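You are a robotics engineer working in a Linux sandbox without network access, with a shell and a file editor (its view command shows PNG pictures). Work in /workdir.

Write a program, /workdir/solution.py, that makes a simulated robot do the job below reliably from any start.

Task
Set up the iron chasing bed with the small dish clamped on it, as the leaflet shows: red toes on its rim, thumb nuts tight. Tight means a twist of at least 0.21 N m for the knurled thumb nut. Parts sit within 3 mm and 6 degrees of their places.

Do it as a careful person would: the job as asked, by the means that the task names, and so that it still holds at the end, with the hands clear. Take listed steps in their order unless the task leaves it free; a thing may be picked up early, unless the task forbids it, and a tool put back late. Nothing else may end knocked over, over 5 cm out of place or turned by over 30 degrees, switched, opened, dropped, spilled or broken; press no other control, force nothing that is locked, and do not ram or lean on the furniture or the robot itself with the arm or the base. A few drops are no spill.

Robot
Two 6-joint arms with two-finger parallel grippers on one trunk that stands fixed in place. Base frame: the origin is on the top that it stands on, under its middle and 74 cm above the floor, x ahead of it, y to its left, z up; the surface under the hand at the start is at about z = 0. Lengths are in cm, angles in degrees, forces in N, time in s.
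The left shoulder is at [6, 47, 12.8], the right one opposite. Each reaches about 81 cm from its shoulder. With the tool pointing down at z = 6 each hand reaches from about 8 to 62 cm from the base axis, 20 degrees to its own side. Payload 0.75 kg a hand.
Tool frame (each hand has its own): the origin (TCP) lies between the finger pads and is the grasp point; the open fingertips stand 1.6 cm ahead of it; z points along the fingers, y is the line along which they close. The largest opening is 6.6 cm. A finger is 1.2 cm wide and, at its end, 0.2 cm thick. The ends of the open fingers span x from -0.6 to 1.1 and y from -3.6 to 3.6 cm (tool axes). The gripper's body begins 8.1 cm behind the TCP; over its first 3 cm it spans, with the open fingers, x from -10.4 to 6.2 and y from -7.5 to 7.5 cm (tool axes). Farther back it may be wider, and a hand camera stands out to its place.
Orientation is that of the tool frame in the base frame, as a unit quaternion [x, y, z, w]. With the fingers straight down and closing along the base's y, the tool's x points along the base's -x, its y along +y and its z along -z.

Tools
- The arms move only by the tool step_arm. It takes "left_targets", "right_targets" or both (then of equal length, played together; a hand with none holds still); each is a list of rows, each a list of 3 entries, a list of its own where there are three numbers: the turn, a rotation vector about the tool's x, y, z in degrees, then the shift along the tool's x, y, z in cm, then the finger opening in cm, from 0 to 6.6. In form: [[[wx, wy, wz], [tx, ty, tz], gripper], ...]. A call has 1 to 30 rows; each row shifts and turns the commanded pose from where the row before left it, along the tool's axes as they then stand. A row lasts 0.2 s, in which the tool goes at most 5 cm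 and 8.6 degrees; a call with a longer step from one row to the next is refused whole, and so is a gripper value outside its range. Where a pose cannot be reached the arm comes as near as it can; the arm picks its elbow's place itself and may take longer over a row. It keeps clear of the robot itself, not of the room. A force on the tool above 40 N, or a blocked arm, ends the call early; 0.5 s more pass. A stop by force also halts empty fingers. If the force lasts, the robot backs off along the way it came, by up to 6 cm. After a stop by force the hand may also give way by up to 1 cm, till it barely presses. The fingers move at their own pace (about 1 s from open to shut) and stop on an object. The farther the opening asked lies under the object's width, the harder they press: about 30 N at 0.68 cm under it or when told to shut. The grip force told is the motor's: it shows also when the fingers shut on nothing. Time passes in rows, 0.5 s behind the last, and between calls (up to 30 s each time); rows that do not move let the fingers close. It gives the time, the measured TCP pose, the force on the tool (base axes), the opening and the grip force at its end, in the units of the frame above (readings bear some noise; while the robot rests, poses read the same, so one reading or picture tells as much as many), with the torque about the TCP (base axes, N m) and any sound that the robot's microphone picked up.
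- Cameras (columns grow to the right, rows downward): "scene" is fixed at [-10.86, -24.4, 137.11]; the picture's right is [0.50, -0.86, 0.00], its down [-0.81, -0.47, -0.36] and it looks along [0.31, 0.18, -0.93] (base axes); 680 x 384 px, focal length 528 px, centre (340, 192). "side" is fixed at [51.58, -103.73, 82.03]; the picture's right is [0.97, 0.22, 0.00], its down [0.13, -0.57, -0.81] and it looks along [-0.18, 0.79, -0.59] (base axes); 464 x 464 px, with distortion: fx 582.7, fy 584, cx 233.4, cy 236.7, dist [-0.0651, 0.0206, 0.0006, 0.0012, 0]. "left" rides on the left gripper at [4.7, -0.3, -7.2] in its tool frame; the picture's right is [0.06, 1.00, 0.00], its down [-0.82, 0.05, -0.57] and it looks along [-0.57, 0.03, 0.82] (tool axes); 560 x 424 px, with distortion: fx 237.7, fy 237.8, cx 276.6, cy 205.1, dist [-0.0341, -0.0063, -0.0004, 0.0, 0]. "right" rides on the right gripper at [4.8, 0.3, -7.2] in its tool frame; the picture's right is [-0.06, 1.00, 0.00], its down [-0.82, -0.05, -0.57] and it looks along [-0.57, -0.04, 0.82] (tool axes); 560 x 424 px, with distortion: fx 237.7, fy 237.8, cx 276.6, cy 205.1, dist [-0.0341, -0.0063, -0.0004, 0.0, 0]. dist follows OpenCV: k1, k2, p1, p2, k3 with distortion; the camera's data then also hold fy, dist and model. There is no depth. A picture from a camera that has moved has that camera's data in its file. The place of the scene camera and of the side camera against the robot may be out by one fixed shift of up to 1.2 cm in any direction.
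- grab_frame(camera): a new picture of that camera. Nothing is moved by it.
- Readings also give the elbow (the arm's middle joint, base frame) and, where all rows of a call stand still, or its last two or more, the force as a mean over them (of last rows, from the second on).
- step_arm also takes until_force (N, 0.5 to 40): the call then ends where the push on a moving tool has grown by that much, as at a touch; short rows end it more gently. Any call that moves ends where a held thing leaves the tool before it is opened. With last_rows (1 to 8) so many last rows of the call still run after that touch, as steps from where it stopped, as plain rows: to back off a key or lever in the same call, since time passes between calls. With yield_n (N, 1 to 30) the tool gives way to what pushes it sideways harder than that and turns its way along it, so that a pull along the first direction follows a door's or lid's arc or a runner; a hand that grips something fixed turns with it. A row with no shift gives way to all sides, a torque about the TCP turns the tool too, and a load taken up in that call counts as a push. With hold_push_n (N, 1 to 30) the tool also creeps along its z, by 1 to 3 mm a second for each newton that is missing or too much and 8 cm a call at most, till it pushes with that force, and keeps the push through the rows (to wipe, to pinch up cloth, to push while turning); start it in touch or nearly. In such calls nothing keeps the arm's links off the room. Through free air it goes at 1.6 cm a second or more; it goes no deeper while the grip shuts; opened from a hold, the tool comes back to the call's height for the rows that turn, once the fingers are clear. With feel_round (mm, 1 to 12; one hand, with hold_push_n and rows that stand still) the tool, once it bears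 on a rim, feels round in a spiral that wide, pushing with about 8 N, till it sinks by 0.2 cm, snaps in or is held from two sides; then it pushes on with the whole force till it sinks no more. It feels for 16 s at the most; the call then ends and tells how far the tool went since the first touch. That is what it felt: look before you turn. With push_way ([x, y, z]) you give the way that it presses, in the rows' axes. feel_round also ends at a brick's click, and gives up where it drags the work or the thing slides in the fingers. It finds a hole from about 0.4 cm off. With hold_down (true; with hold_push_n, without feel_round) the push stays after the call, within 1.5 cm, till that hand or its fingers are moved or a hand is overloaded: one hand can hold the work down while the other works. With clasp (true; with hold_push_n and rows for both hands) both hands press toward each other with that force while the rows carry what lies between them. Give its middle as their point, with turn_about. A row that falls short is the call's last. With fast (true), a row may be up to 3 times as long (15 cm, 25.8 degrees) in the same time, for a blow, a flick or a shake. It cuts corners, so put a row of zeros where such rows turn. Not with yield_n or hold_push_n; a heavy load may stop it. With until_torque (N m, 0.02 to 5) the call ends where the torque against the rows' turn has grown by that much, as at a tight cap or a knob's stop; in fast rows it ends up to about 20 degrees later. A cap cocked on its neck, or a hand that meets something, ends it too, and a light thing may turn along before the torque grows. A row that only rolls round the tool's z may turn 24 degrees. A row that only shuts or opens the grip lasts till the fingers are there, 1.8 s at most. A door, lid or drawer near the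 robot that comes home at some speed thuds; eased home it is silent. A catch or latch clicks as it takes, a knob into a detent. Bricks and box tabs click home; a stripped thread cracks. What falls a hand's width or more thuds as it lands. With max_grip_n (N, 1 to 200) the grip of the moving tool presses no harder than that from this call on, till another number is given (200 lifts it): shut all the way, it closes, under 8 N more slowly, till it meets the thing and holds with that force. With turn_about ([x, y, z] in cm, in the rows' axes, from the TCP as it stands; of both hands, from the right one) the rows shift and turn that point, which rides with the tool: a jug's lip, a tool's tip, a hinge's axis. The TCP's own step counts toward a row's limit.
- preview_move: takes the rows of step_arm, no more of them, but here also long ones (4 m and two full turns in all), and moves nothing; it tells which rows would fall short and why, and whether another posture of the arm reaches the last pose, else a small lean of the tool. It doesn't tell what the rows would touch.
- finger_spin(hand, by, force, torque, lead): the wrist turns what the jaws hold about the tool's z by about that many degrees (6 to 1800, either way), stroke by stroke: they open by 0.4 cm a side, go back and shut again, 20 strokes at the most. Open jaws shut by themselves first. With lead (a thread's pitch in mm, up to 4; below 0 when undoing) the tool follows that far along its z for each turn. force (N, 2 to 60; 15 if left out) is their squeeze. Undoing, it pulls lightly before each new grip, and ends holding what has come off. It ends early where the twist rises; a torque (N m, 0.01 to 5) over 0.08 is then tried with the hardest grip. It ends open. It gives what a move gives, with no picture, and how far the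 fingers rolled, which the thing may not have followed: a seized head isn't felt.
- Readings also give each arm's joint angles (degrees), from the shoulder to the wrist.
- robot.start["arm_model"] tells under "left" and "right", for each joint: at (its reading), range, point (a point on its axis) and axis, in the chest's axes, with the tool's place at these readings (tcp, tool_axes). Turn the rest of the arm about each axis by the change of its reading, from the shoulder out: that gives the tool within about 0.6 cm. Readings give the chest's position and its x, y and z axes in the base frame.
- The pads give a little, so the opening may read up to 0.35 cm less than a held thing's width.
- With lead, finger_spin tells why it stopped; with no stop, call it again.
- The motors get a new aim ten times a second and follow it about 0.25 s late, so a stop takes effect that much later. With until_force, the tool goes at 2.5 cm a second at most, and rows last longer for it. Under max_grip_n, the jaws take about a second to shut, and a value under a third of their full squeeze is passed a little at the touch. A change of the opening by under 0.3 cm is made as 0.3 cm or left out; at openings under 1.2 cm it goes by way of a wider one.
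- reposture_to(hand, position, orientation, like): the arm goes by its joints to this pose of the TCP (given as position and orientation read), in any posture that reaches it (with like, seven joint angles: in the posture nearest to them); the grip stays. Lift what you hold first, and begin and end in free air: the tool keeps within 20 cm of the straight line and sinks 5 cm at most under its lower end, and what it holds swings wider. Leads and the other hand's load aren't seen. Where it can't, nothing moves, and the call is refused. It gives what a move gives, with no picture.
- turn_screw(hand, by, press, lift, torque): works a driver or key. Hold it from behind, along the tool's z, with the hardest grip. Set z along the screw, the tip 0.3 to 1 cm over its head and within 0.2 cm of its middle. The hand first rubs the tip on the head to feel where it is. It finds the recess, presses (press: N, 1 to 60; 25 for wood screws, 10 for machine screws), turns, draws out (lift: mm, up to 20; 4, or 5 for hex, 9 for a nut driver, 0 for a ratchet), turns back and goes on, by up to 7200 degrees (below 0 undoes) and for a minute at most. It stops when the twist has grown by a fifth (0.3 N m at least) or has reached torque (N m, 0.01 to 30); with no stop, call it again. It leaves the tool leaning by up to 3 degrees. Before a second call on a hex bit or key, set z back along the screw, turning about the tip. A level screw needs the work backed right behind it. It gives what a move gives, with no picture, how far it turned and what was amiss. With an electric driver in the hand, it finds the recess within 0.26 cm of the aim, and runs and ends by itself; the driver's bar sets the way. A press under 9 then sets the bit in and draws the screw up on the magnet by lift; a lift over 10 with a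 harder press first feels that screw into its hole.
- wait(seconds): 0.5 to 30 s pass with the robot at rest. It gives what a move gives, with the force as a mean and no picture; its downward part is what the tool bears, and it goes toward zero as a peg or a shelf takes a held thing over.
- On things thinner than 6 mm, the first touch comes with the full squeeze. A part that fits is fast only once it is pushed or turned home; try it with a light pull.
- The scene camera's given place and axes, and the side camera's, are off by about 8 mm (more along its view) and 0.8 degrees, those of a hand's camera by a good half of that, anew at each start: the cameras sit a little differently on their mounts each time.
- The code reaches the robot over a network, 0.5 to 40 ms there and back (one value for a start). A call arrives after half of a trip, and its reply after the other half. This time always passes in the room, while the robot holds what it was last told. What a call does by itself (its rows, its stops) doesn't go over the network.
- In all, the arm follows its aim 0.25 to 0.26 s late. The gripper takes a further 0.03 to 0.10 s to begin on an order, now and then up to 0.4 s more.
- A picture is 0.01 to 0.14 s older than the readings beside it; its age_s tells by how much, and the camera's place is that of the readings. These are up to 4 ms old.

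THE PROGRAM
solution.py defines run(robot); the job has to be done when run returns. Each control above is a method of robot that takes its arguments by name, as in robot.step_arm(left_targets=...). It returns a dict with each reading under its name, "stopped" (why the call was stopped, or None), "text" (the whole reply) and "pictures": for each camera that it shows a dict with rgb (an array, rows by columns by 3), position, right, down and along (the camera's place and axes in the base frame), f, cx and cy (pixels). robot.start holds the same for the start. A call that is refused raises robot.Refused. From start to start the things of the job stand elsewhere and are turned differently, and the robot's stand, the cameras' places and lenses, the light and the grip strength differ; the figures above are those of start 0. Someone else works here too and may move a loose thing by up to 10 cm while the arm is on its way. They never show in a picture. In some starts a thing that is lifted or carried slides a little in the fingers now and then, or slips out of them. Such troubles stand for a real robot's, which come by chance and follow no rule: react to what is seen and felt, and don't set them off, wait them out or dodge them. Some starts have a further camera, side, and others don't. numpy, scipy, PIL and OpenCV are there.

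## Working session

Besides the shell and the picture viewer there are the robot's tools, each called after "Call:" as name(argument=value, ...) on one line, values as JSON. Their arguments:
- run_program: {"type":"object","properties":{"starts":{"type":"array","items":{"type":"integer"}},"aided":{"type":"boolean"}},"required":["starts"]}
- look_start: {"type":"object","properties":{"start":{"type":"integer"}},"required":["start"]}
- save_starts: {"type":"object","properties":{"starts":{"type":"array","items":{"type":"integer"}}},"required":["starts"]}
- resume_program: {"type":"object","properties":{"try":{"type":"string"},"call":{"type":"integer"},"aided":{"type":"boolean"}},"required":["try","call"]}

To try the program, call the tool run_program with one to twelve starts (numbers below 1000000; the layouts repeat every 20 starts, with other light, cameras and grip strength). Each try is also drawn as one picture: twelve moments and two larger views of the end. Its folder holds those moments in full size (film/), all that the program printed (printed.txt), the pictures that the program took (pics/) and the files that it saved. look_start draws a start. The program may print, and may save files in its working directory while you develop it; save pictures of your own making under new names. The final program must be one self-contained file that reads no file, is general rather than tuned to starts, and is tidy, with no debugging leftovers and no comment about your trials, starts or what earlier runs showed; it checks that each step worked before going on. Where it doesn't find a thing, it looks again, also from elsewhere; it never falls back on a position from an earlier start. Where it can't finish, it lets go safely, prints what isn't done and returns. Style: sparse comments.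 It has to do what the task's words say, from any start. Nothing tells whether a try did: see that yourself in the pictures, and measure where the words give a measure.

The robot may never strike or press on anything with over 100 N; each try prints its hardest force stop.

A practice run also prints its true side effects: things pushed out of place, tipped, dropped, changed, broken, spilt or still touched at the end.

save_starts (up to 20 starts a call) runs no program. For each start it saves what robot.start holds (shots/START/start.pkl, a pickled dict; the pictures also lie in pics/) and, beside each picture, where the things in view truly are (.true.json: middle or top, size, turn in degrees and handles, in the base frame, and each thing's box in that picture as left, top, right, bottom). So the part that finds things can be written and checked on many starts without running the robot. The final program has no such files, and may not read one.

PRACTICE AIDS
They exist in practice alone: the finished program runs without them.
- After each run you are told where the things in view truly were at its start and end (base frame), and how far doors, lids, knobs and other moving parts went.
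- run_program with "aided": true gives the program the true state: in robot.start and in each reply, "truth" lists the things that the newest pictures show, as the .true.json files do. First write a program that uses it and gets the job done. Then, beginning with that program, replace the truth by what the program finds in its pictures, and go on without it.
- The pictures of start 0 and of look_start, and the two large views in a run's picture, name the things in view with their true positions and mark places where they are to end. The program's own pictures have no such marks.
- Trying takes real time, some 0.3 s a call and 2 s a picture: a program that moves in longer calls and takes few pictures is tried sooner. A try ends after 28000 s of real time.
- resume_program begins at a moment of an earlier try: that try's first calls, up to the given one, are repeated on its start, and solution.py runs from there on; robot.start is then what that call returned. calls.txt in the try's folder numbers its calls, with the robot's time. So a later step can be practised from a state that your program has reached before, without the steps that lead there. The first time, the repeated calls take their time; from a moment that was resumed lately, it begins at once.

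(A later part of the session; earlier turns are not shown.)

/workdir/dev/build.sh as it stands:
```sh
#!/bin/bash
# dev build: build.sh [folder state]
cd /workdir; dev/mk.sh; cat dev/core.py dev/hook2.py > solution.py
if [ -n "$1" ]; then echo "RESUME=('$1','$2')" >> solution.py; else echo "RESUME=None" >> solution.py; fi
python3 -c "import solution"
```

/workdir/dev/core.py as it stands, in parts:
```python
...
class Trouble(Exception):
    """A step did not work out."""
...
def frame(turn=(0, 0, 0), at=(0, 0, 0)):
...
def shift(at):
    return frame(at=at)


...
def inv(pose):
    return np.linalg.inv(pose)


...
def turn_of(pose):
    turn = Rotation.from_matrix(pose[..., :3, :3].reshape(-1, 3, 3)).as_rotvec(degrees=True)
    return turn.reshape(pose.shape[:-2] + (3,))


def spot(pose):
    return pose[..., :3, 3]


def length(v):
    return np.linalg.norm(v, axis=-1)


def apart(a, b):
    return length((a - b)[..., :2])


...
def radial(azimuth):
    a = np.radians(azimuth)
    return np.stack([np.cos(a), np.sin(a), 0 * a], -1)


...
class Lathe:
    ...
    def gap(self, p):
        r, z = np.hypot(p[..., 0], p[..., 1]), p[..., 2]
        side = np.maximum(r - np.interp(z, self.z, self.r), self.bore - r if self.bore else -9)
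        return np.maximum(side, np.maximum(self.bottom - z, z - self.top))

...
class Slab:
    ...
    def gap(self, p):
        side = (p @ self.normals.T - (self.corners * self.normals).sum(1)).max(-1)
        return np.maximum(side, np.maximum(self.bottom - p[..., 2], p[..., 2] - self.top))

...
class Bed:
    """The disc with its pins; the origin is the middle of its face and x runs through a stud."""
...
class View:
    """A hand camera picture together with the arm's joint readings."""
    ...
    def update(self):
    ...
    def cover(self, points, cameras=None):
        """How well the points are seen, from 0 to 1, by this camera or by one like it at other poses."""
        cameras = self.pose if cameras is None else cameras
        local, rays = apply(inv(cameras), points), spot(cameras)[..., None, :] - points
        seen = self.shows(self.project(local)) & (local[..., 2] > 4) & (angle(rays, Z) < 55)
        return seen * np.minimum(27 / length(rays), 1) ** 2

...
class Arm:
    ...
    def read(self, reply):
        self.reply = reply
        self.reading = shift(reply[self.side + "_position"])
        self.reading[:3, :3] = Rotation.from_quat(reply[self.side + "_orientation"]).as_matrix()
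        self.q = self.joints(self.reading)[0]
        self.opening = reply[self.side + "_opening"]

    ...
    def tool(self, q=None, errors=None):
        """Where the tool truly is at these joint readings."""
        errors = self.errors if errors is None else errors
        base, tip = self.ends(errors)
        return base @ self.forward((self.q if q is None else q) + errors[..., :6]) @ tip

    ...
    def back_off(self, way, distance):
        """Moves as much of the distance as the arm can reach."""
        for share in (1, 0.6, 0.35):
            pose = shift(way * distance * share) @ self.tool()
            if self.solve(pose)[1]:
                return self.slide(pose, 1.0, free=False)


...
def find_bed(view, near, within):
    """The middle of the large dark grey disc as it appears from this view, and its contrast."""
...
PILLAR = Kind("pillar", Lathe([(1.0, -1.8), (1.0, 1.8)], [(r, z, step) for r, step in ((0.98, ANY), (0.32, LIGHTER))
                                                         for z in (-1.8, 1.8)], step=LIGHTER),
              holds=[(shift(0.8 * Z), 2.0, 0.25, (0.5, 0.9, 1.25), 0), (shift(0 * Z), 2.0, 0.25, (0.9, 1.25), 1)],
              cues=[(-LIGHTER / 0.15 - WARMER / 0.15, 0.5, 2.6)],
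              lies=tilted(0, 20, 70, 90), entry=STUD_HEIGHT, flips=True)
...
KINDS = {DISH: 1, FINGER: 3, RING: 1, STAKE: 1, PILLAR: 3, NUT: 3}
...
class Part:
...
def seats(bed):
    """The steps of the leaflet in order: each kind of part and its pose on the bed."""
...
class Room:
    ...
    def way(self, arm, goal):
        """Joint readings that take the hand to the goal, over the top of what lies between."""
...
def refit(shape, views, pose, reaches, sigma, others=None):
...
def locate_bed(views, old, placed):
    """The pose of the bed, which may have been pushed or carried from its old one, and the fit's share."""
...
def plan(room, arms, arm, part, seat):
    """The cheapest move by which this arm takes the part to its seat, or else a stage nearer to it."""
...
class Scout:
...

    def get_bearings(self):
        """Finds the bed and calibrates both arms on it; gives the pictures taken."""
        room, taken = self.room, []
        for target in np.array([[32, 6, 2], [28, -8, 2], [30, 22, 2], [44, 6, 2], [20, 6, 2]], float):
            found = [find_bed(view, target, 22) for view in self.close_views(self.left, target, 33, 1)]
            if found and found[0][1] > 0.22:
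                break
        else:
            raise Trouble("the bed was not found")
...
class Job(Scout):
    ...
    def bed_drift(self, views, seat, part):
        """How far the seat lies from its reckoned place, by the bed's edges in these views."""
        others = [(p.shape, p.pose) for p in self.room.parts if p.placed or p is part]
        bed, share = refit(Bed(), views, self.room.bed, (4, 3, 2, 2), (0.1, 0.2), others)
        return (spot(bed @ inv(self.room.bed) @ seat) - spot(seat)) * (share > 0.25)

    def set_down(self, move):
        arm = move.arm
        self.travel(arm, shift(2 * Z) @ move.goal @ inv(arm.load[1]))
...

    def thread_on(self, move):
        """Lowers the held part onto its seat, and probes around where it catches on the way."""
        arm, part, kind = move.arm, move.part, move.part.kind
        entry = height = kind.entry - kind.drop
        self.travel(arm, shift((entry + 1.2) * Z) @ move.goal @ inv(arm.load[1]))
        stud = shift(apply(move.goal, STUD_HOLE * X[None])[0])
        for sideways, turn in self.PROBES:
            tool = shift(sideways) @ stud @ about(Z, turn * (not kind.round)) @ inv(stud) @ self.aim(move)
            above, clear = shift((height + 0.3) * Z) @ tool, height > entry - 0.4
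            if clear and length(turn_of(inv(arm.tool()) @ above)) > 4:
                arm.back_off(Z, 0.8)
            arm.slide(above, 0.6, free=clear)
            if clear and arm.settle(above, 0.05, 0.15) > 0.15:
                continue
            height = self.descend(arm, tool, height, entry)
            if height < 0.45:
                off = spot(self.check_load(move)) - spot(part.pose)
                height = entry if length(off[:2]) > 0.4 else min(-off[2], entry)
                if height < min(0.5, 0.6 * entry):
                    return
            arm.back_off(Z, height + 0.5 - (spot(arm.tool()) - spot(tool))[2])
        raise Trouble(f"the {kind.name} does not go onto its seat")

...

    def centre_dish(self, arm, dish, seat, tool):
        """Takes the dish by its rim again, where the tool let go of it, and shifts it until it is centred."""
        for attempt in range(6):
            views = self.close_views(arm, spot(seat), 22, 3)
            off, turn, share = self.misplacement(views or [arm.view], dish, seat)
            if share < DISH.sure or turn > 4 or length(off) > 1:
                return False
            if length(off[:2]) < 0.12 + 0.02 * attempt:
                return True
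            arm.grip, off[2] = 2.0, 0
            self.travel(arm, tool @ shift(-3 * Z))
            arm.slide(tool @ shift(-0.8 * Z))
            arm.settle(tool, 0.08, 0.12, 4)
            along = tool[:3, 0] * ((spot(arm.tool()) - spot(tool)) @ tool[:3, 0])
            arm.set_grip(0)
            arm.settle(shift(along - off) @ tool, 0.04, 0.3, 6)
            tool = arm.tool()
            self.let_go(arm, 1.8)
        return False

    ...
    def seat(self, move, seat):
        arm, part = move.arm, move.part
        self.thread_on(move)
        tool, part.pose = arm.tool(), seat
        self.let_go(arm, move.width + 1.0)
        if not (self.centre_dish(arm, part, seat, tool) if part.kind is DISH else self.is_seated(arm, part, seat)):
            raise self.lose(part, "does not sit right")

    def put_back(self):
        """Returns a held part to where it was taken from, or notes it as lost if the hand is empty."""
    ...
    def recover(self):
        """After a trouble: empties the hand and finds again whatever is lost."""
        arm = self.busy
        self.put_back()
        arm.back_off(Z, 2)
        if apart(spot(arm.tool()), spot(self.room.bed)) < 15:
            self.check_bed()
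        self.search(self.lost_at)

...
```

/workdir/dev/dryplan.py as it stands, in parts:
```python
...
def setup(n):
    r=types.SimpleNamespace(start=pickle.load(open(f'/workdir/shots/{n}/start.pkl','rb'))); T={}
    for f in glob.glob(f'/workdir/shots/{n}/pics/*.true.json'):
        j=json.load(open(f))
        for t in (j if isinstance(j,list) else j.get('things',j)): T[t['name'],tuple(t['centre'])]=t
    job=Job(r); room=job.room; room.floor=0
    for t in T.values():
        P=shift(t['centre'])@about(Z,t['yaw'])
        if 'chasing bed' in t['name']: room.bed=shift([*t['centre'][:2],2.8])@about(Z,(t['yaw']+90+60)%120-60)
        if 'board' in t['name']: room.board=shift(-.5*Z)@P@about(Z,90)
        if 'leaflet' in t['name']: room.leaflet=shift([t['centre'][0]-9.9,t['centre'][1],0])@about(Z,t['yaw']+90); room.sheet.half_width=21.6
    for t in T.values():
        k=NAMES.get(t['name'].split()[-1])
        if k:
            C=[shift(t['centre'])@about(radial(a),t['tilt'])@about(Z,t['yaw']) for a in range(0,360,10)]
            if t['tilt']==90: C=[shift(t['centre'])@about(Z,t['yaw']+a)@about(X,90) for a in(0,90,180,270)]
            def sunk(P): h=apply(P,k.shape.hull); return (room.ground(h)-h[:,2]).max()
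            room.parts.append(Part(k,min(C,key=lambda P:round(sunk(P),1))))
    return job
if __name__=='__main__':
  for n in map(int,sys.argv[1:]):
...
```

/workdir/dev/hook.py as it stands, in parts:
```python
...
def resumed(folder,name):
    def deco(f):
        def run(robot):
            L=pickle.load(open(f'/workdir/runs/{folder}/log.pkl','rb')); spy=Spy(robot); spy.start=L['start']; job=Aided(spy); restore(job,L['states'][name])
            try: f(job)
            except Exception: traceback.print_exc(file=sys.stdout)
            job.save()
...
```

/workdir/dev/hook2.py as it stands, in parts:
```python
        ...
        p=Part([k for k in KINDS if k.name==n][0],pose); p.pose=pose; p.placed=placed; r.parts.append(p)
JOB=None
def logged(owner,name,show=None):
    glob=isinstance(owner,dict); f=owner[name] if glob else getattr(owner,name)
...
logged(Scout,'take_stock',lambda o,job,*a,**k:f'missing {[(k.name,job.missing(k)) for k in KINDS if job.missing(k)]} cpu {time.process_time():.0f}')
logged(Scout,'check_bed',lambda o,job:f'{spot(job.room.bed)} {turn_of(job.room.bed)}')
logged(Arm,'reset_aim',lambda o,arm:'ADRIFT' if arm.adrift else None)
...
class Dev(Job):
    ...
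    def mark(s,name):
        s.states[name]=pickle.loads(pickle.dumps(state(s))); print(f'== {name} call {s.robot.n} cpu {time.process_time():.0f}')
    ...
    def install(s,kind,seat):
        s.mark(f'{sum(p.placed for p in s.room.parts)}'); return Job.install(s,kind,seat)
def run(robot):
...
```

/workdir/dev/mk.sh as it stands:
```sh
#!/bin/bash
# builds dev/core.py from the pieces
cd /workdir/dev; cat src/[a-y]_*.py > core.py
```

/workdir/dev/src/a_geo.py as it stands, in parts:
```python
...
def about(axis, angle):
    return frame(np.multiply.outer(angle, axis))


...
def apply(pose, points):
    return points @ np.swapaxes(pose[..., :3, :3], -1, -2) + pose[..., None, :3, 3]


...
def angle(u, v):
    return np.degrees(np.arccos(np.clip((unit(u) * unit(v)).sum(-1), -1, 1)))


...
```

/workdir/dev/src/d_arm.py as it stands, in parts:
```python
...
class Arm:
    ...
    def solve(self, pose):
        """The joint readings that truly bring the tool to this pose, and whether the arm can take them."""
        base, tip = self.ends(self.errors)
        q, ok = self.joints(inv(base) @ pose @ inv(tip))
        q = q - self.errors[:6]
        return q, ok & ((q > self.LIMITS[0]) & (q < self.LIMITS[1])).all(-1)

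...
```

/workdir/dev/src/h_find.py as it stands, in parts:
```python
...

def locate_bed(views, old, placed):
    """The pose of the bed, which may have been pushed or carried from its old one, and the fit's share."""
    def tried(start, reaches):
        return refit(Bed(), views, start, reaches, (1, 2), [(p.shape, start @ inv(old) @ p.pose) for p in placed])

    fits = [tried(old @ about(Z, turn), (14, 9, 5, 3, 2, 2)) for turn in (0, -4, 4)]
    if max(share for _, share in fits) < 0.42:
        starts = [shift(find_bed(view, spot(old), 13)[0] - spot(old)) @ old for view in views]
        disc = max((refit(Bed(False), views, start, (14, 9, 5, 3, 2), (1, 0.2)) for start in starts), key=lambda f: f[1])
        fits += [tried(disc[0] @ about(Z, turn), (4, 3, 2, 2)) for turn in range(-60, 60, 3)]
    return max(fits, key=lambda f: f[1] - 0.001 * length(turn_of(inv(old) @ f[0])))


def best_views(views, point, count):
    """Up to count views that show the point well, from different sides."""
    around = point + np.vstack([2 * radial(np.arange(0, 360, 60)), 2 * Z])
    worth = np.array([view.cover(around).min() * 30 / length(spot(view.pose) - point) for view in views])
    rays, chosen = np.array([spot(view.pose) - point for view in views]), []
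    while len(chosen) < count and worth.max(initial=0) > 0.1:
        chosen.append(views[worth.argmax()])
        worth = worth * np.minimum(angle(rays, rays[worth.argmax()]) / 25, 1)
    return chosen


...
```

```bash
cd /workdir; python3 - <<'EOF'
def sub(path, old, new):
    path='dev/src/'+path
    s=open(path).read(); assert s.count(old)==1,(path,old,s.count(old)); open(path,'w').write(s.replace(old,new))
sub('k_job.py','''(0.1, 0.2), others)
''','''(0.1, 0.2), others)
        in_plain_view = part.pose[2, 3] - seat[2, 3] > part.kind.entry - part.kind.drop + 0.8
        if share < 0.2 and in_plain_view:
            raise Trouble("the bed is not where it was")
''')
sub('k_job.py','''        self.put_back()
        arm.back_off(Z, 2)
        if apart(spot(arm.tool()), spot(self.room.bed)) < 15:
''','''        over_bed = apart(spot(arm.tool()), spot(self.room.bed)) < 15
        self.put_back()
        arm.back_off(Z, 2)
        if over_bed:
''')
EOF
dev/mk.sh; ls runs/018_start207/pics | head -5; cat > /tmp/b1.py <<'EOF'
import sys,types,pickle,glob,time; sys.path.insert(0,'/workdir/dev')
from core import *
np.set_printoptions(precision=2,suppress=True,linewidth=190)
class Ref(Exception): pass
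def rep(**k): raise Ref()
def load(folder):
    L=pickle.load(open(f'/workdir/runs/{folder}/log.pkl','rb'))
    job=Job(types.SimpleNamespace(start=L['start'],Refused=Ref,reposture_to=rep))
    files=sorted((f for f in glob.glob(f'/workdir/runs/{folder}/pics/*.png') if not f.split('/')[-1].startswith('000')),key=lambda f:int(f.split('/')[-1].split('_')[0]))
    assert len(files)==len(L['pics'])
    def state(name):
        st=L['states'][name]
        for a,d in zip(job.arms,st['arms']): a.__dict__.update(d)
        r=job.room; r.floor=0; r.bed,r.board,r.leaflet=st['bed'],st['board'],st['leaflet']; r.sheet.half_width=st['hw']; r.parts=[]
        for n,pose,placed in st['parts']:
            p=Part([k for k in KINDS if k.name==n][0],pose); p.pose=pose; p.placed=placed; r.parts.append(p)
    def view(i):
        p=L['pics'][i]; return View(getattr(job,p['cam']),dict(p['pic'],rgb=cv2.imread(files[i])[...,::-1]),p['reply'][p['cam']+'_opening'])
    return L,job,state,view
if __name__=='__main__':
  rng=np.random.default_rng(0)
  for folder in sys.argv[1:]:
    L,job,state,view=load(folder)
    for st,tag in (('0','get_bearings'),('6','centre_dish')):
        state(st); idx=[i for i,p in enumerate(L['pics']) if p['tag'].endswith(tag)]; views=[view(i) for i in idx[1:3]]; bed=job.room.bed
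        out=[]
        for d in (0,1.5,4,10):
            step=frame(Z*rng.uniform(-25,25)*(d>0),d*radial(rng.uniform(0,360))); old=bed@step
            placed=[types.SimpleNamespace(shape=p.shape,pose=old@inv(bed)@p.pose) for p in job.room.parts if p.placed]; t=time.time()
            b,sh=locate_bed(views,old,placed); e=inv(bed)@b; out.append(f'{d}: sh {sh:.2f} e {length(spot(e)[:2]):.2f} {turn_of(e)[2]:.1f} ({time.time()-t:.0f}s)')
        print(folder,st,' | '.join(out))
    sh=[]
    for i,p in enumerate(L['pics']):
        if p['tag'].endswith('aim/check_load') and 'thread_on' in p['tag'] and i%3==0:
            sh.append([refit(Bed(),[view(i)],bed@shift(d*radial(rng.uniform(0,360))),(4,3,2,2),(0.1,0.2))[1] for d in (0,0.5,1,3,8)])
    print('  drift shares min',np.min(sh,0),'max',np.max(sh,0))
EOF
OMP_NUM_THREADS=1 python3 /tmp/b1.py 018_start207 018_start209 018_start212 018_start213 018_start219
```

```text
000_left.json
000_left.png
000_right.json
000_right.png
000_scene.json
018_start207 0 0: sh 0.61 e 0.03 -0.1 (0s) | 1.5: sh 0.44 e 0.06 -5.1 (0s) | 4: sh 0.61 e 0.03 -0.1 (1s) | 10: sh 0.61 e 0.03 -0.1 (1s)
018_start207 6 0: sh 0.52 e 0.09 0.1 (0s) | 1.5: sh 0.52 e 0.09 0.1 (1s) | 4: sh 0.52 e 0.09 0.0 (2s) | 10: sh 0.52 e 0.08 0.1 (2s)
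  drift shares min [0.22 0.08 0.02 0.03 0.02] max [0.54 0.4  0.11 0.07 0.06]
018_start209 0 0: sh 0.46 e 0.01 -0.0 (0s) | 1.5: sh 0.46 e 0.01 0.0 (1s) | 4: sh 0.46 e 0.01 0.0 (1s) | 10: sh 0.46 e 0.01 0.0 (1s)
018_start209 6 0: sh 0.53 e 0.08 -0.1 (0s) | 1.5: sh 0.53 e 0.08 -0.1 (1s) | 4: sh 0.53 e 0.08 -0.1 (2s) | 10: sh 0.53 e 0.08 -0.1 (2s)
  drift shares min [0.29 0.13 0.11 0.05 0.07] max [0.43 0.24 0.14 0.06 0.08]
018_start212 0 0: sh 0.51 e 0.02 0.0 (0s) | 1.5: sh 0.51 e 0.02 -0.1 (0s) | 4: sh 0.51 e 0.02 -0.0 (1s) | 10: sh 0.51 e 0.02 -0.0 (1s)
018_start212 6 0: sh 0.54 e 0.01 -0.1 (0s) | 1.5: sh 0.54 e 0.01 -0.1 (2s) | 4: sh 0.54 e 0.01 -0.1 (2s) | 10: sh 0.54 e 0.01 -0.1 (2s)
  drift shares min [0.29 0.09 0.08 0.02 0.02] max [0.33 0.2  0.12 0.12 0.06]
018_start213 0 0: sh 0.62 e 0.01 0.0 (0s) | 1.5: sh 0.62 e 0.01 0.0 (0s) | 4: sh 0.62 e 0.01 0.0 (1s) | 10: sh 0.62 e 0.01 0.0 (1s)
018_start213 6 0: sh 0.55 e 0.02 0.0 (0s) | 1.5: sh 0.56 e 0.02 0.0 (1s) | 4: sh 0.56 e 0.02 0.0 (2s) | 10: sh 0.56 e 0.02 0.0 (2s)
  drift shares min [0.26 0.1  0.05 0.01 0.01] max [0.57 0.57 0.19 0.08 0.04]
018_start219 0 0: sh 0.56 e 0.02 -0.1 (0s) | 1.5: sh 0.56 e 0.02 -0.0 (0s) | 4: sh 0.56 e 0.02 -0.0 (1s) | 10: sh 0.56 e 0.02 -0.0 (1s)
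018_start219 6 0: sh 0.60 e 0.02 -0.2 (0s) | 1.5: sh 0.61 e 0.02 -0.2 (2s) | 4: sh 0.60 e 0.02 -0.2 (2s) | 10: sh 0.60 e 0.02 -0.2 (2s)Traceback (most recent call last):
  File "/tmp/b1.py", line 36, in <module>
    print('  drift shares min',np.min(sh,0),'max',np.max(sh,0))
                               ~~~~~~^^^^^^
    return _wrapreduction(a, np.minimum, 'min', axis, None, out,
                          keepdims=keepdims, initial=initial, where=where)
    return ufunc.reduce(obj, axis, dtype, out, **passkwargs)
           ~~~~~~~~~~~~^^^^^^^^^^^^^^^^^^^^^^^^^^^^^^^^^^^^^
ValueError: zero-size array to reduction operation minimum which has no identity
```

```bash
cd /workdir; python3 - <<'EOF'
def sub(path, old, new):
    path='dev/src/'+path
    s=open(path).read(); assert s.count(old)==1,(path,old,s.count(old)); open(path,'w').write(s.replace(old,new))
s=open('dev/src/h_find.py').read(); old=s[s.index('def locate_bed'):s.index('def best_views(')]
sub('h_find.py',old,'''def locate_bed(views, old, placed):
    """The pose of the bed, which may have been moved from its old one with what is on it, and the fit's share."""
    starts = [old] + [shift(find_bed(view, spot(old), 13)[0] - spot(old)) @ old for view in views]
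    disc, _ = max((refit(Bed(False), views, start, (14, 9, 5, 3, 2), (1, 0.2)) for start in starts), key=lambda f: f[1])
    options = []
    for start in disc @ about(Z, np.arange(-57, 60, 3.0)):
        parts = [(part.shape, start @ inv(old) @ part.pose) for part in placed]
        bed, share = refit(Bed(), views, start, (4, 3, 2, 2), (1, 2), parts)
        carried = [refit(shape, views, bed @ inv(start) @ pose, (2,), (0.02, 0.2))[1] for shape, pose in parts]
        options.append((share + 0.1 * sum(carried) - 0.001 * length(turn_of(inv(old) @ bed)), bed, share))
    return max(options, key=lambda option: option[0])[1:]


''')
EOF
dev/mk.sh; cat > /tmp/b2.py <<'EOF'
exec(open('/tmp/b1.py').read().split("if __name__")[0])
rng=np.random.default_rng(0)
for folder in sys.argv[1:]:
    L,job,state,view=load(folder)
    names=list(L['states'])
    for st in ('0','6','9','11'):
        state(st); bed=job.room.bed; n0=L['states'][st]['n']; n1=L['states'][names[names.index(st)+1]]['n']
        idx=[i for i,p in enumerate(L['pics']) if n0-(60 if st=='0' else 25)<p['n']<n0+14 and not p['load']]
        if st=='0': idx=list(range(2,18))
        V=[view(i) for i in idx]; rim=apply(bed,11*radial(np.arange(0,360,10))); V.sort(key=lambda v:-(v.cover(rim)>0).mean()); views=V[:2]
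        out=[]
        for d in (0,0.7,1.5,10):
            step=frame(Z*rng.uniform(-25,25)*min(d/4,1),d*radial(rng.uniform(0,360))); old=bed@step
            placed=[types.SimpleNamespace(shape=p.shape,pose=old@inv(bed)@p.pose) for p in job.room.parts if p.placed]; t=time.time()
            b,sh=locate_bed(views,old,placed); e=inv(bed)@b; out.append(f'{sh:.2f} e {length(spot(e)[:2]):.2f} {turn_of(e)[2]:.1f}')
        print(folder[-3:],st,[round((v.cover(rim)>0).mean(),1).item() for v in views],' | '.join(out),f'{time.time()-t:.0f}s')
EOF
for s in 207 209 212 213 219; do OMP_NUM_THREADS=1 python3 /tmp/b2.py 018_start$s > /tmp/b2_$s.txt 2>&1 & done; wait; cat /tmp/b2_*.txt
```

```text
207 0 [1.0, 1.0] 0.59 e 0.01 -0.1 | 0.59 e 0.01 -0.0 | 0.59 e 0.01 -0.1 | 0.59 e 0.01 -0.0 2s
207 6 [0.9, 0.9] 0.64 e 0.13 -0.2 | 0.64 e 0.13 -0.3 | 0.64 e 0.13 -0.2 | 0.64 e 0.13 -0.3 5s
207 9 [0.6, 0.1] 0.59 e 0.05 -0.2 | 0.58 e 0.06 0.6 | 0.59 e 0.05 -0.2 | 0.09 e 4.44 26.4 7s
207 11 [0.7, 0.0] 0.66 e 0.13 -0.0 | 0.64 e 0.14 -1.1 | 0.66 e 0.13 0.0 | 0.66 e 0.13 0.0 7s
209 0 [1.0, 1.0] 0.45 e 0.07 0.0 | 0.45 e 0.07 0.0 | 0.45 e 0.07 0.0 | 0.45 e 0.06 0.0 2s
209 6 [0.8, 0.8] 0.52 e 0.12 -0.6 | 0.52 e 0.13 -0.6 | 0.52 e 0.12 -0.6 | 0.52 e 0.13 -0.6 5s
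209 9 [0.4, 0.0] 0.54 e 0.03 -0.2 | 0.56 e 0.07 0.9 | 0.55 e 0.06 0.3 | 0.54 e 0.04 -0.4 7s
209 11 [0.7, 0.0] 0.50 e 0.02 0.1 | 0.54 e 0.01 -0.5 | 0.53 e 0.01 -0.5 | 0.51 e 0.01 0.3 7s
212 0 [1.0, 1.0] 0.56 e 0.02 -0.1 | 0.56 e 0.02 -0.1 | 0.56 e 0.02 -0.1 | 0.56 e 0.02 -0.1 2s
212 6 [0.9, 0.9] 0.59 e 0.03 -0.1 | 0.59 e 0.03 -0.1 | 0.58 e 0.03 -0.0 | 0.59 e 0.03 -0.1 5s
212 9 [0.4, 0.1] 0.62 e 0.10 -15.2 | 0.57 e 0.11 0.9 | 0.58 e 0.11 0.8 | 0.62 e 0.10 -15.3 7s
212 11 [0.7, 0.0] 0.55 e 0.04 -0.1 | 0.56 e 0.04 0.1 | 0.55 e 0.04 -0.0 | 0.55 e 0.04 -0.0 7s
213 0 [1.0, 1.0] 0.63 e 0.01 0.0 | 0.63 e 0.01 0.0 | 0.64 e 0.01 0.0 | 0.63 e 0.01 0.0 2s
213 6 [0.9, 0.8] 0.57 e 0.03 0.0 | 0.57 e 0.03 0.0 | 0.56 e 0.03 0.0 | 0.57 e 0.03 0.0 5s
213 9 [0.4, 0.0] 0.63 e 0.09 0.9 | 0.64 e 0.13 1.4 | 0.63 e 0.12 1.4 | 0.62 e 0.12 0.2 7s
213 11 [0.8, 0.0] 0.61 e 0.06 0.3 | 0.60 e 0.06 0.3 | 0.61 e 0.06 0.2 | 0.61 e 0.06 0.2 7s
219 0 [1.0, 1.0] 0.59 e 0.02 0.0 | 0.59 e 0.03 0.0 | 0.59 e 0.02 0.0 | 0.59 e 0.02 0.0 2s
219 6 [0.8, 0.8] 0.63 e 0.01 -0.2 | 0.63 e 0.01 -0.2 | 0.63 e 0.01 -0.2 | 0.63 e 0.01 -0.2 5s
219 9 [0.4, 0.2] 0.47 e 0.13 0.9 | 0.45 e 0.11 1.6 | 0.47 e 0.12 1.0 | 0.47 e 0.13 0.9 7s
219 11 [0.6, 0.0] 0.47 e 0.04 -0.3 | 0.56 e 0.02 -0.8 | 0.47 e 0.04 -0.3 | 0.47 e 0.04 -0.2 7s
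```

```bash
cd /workdir; python3 - <<'EOF'
def sub(path, old, new):
    path='dev/src/'+path
    s=open(path).read(); assert s.count(old)==1,(path,old,s.count(old)); open(path,'w').write(s.replace(old,new))
sub('h_find.py','0.001 * length(turn_of(inv(old) @ bed))','0.015 * length(turn_of(inv(old) @ bed)) ** 0.5')
sub('h_find.py','''    disc, _ = max((refit(Bed(False), views, start, (14, 9, 5, 3, 2), (1, 0.2)) for start in starts), key=lambda f: f[1])
    options = []
    for start in disc @ about(Z, np.arange(-57, 60, 3.0)):
''','''    discs = [refit(Bed(False), views, start, (14, 9, 5, 3, 2), (1, 0.2)) for start in starts]
    options = []
    for start in max(discs, key=lambda f: f[1])[0] @ about(Z, np.arange(-57, 60, 3.0)):
''')
EOF
dev/mk.sh; awk 'length>120{print FILENAME": "FNR": "length}' dev/src/*.py; for s in 207 212 213 219; do OMP_NUM_THREADS=1 python3 /tmp/b2.py 018_start$s > /tmp/b3_$s.txt 2>&1 & done; wait; cat /tmp/b3_*.txt | cut -c1-110
sed -i "s/r=types.SimpleNamespace(start=pickle.load(open(f'\/workdir\/shots\/{n}\/start.pkl','rb')))/r=types.SimpleNamespace(start=pickle.load(open(f'\/workdir\/shots\/{n}\/start.pkl','rb')),Refused=ZeroDivisionError,reposture_to=lambda **k:1\/0)/" dev/dryplan.py
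nproc; for g in "0 1 2 3 4" "5 6 7 8 9" "10 11 12 13 14" "15 16 17 18 19"; do OMP_NUM_THREADS=1 timeout 500 python3 dev/dryplan.py $g > "/tmp/dp_${g%% *}.txt" 2>&1 & done; wait; cat /tmp/dp_0.txt /tmp/dp_5.txt /tmp/dp_10.txt /tmp/dp_15.txt | grep -E "layout|NO PLAN|pillar|Error" | cut -c1-170
```

```text
207 0 [1.0, 1.0] 0.59 e 0.01 -0.1 | 0.59 e 0.01 -0.0 | 0.59 e 0.01 -0.1 | 0.59 e 0.01 -0.0 1s
207 6 [0.9, 0.9] 0.64 e 0.13 -0.2 | 0.64 e 0.13 -0.3 | 0.64 e 0.13 -0.2 | 0.64 e 0.13 -0.3 4s
207 9 [0.6, 0.1] 0.59 e 0.05 -0.2 | 0.58 e 0.06 0.6 | 0.59 e 0.05 -0.2 | 0.07 e 4.34 8.6 5s
207 11 [0.7, 0.0] 0.66 e 0.13 -0.0 | 0.64 e 0.14 -1.1 | 0.66 e 0.13 0.0 | 0.66 e 0.13 0.0 5s
212 0 [1.0, 1.0] 0.56 e 0.02 -0.1 | 0.56 e 0.02 -0.1 | 0.56 e 0.02 -0.1 | 0.56 e 0.02 -0.1 1s
212 6 [0.9, 0.9] 0.59 e 0.03 -0.1 | 0.59 e 0.03 -0.1 | 0.58 e 0.03 -0.0 | 0.59 e 0.03 -0.1 3s
212 9 [0.4, 0.1] 0.57 e 0.11 0.7 | 0.57 e 0.11 0.9 | 0.58 e 0.11 0.8 | 0.55 e 0.10 8.7 5s
212 11 [0.7, 0.0] 0.55 e 0.04 -0.1 | 0.56 e 0.04 0.1 | 0.55 e 0.04 -0.0 | 0.55 e 0.04 -0.0 6s
213 0 [1.0, 1.0] 0.63 e 0.01 0.0 | 0.63 e 0.01 0.0 | 0.64 e 0.01 0.0 | 0.63 e 0.01 0.0 1s
213 6 [0.9, 0.8] 0.57 e 0.03 0.0 | 0.57 e 0.03 0.0 | 0.56 e 0.03 0.0 | 0.57 e 0.03 0.0 3s
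213 9 [0.4, 0.0] 0.63 e 0.09 0.9 | 0.64 e 0.13 1.4 | 0.63 e 0.12 1.4 | 0.62 e 0.12 0.2 5s
213 11 [0.8, 0.0] 0.61 e 0.06 0.3 | 0.60 e 0.06 0.3 | 0.61 e 0.06 0.2 | 0.61 e 0.06 0.2 6s
219 0 [1.0, 1.0] 0.59 e 0.02 0.0 | 0.59 e 0.03 0.0 | 0.59 e 0.02 0.0 | 0.59 e 0.02 0.0 1s
219 6 [0.8, 0.8] 0.63 e 0.01 -0.2 | 0.63 e 0.01 -0.2 | 0.63 e 0.01 -0.2 | 0.63 e 0.01 -0.2 4s
219 9 [0.4, 0.2] 0.47 e 0.13 0.9 | 0.45 e 0.11 1.6 | 0.47 e 0.12 1.0 | 0.47 e 0.13 0.9 5s
219 11 [0.6, 0.0] 0.47 e 0.04 -0.3 | 0.56 e 0.02 -0.8 | 0.47 e 0.04 -0.3 | 0.47 e 0.04 -0.2 5s
2
layout 0 [36.   2.5  2.8] 12
  pillar [17.4 -3.4  0.9] t90: | left 24.0 0->0 to [16.5 -3.   1. ] | right 19.7 38->53 to [12.  -6.   1.8] | left 1.1 15->15 q3 49
layout 1 [31.   2.5  2.8] 12
layout 2 [31.   2.5  2.8] 12
  pillar [12.5 -1.6  0.9] t90: | left 24.4 0->0 to [12. -6.  1.] | right 20.2 38->53 to [12.  -6.   1.8] | left 0.0 0->0 q3 85
layout 3 [36.4  7.5  2.8] 12
  pillar [19.2 14.4  0.9] t90: | left 19.5 45->45 to [18.  15.   1.8] | left 0.1 3->3 q3 44
  pillar [18.5 26.7  0.9] t90: | left 20.3 38->53 to [13.5  6.   1.8] | right 0.0 0->0 q3 46
layout 4 [36.   7.5  2.8] 12
layout 5 [31.5  5.7  2.8] 12
layout 6 [36.3 10.   2.8] 12
layout 7 [31.   2.5  2.8] 12
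layout 8 [31.1  4.2  2.8] 12
layout 9 [31.6 10.   2.8] 12
layout 10 [31.   2.5  2.8] 12
layout 11 [36.6 11.5  2.8] 12
  pillar [18.6 26.4  0.9] t90: | left 19.8 38->53 to [16.5 18.   1.8] | left 0.1 0->0 q3 61
layout 12 [35.3 12.4  2.8] 12
layout 13 [29.  12.3  2.8] 12
layout 14 [31.6  2.4  2.8] 12
layout 15 [31.7  3.1  2.8] 12
layout 16 [36.   7.5  2.8] 12
layout 17 [37.6  8.5  2.8] 12
layout 18 [35.1  7.5  2.8] 12
layout 19 [31.   2.5  2.8] 12
```

```bash
cd /workdir; cat > /tmp/w1.py <<'EOF'
import sys; sys.path.insert(0,'/workdir/dev')
from dryplan import *
job=setup(13); room=job.room; arm=job.left
part=min((p for p in room.parts if p.kind is PILLAR),key=lambda p:apart(spot(p.pose),arm.shoulder)); seat=seats(room.bed)[2][1]
m=plan(room,job.arms,arm,part,seat); P=part.pose@m.pick; print(m.cost,m.opening,angle(P[:3,2],-Z),arm.solve(P)[0])
foot=lambda T,g:(room.foot.gap(apply(shift(-arm.shoulder*[1,1,0])@T,room.points+g*room.spread))-room.radii).min(-1)
arm.grip=m.opening; t=time.time(); path=room.way(arm,P@shift(-3.5*Z)); print('in',foot(arm.tool(path),m.opening)[-12:],foot(P,m.opening),time.time()-t)
arm.grip=0; arm.q=arm.solve(shift(2.5*Z)@P)[0]; arm.load=(part,inv(m.grasp)); t=time.time()
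path=room.way(arm,shift(7*Z)@m.goal@m.grasp); print('out',foot(arm.tool(path),1.9)[:12],time.time()-t)
EOF
OMP_NUM_THREADS=1 python3 /tmp/w1.py
python3 - <<'EOF'
s=open('/workdir/dev/hook2.py').read()
old="""s.mark(f'{sum(p.placed for p in s.room.parts)}'); return Job.install(s,kind,seat)"""
assert old in s
s=s.replace(old,"""n=sum(p.placed for p in s.room.parts); s.mark(f'{n}')
        if FAKE and s.tb is not None and length(s.tb[0][:2]-FAKE[0])<0.15 and n in FAKE[1]:
            step=s.room.bed@frame([0,0,12],[-3,4,0])@inv(s.room.bed); s.room.bed=step@s.room.bed; print('FAKE BED MOVE')
            for p in s.room.parts:
                if p.placed: p.pose=step@p.pose
        return Job.install(s,kind,seat)""").replace("JOB=None\n","JOB=None; FAKE=([31.1,4.2],(0,4,10))\n",1)
s=s.replace("logged(Scout,'check_bed'","logged(Scout,'stand_off',lambda o,job,arm:f'{arm.side} {spot(arm.tool())}')\nlogged(Scout,'check_bed'")
open('/workdir/dev/hook2.py','w').write(s)
EOF
dev/build.sh
```

```text
3.7810449945899527 3.6 30.000000000198472 [-14.2   4.8 132.6   0.4  72.6   0.6]
in [9.5 8.6 7.6 6.7 5.8 4.8 3.4 2.2 2.2 2.2 2.2 2.2] 0.42043630772020607 0.026504993438720703
out [ 0.3  0.8  1.2  1.7  2.1  3.2  4.3  5.4  6.9  8.3  9.4 10.4] 0.05343437194824219
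```

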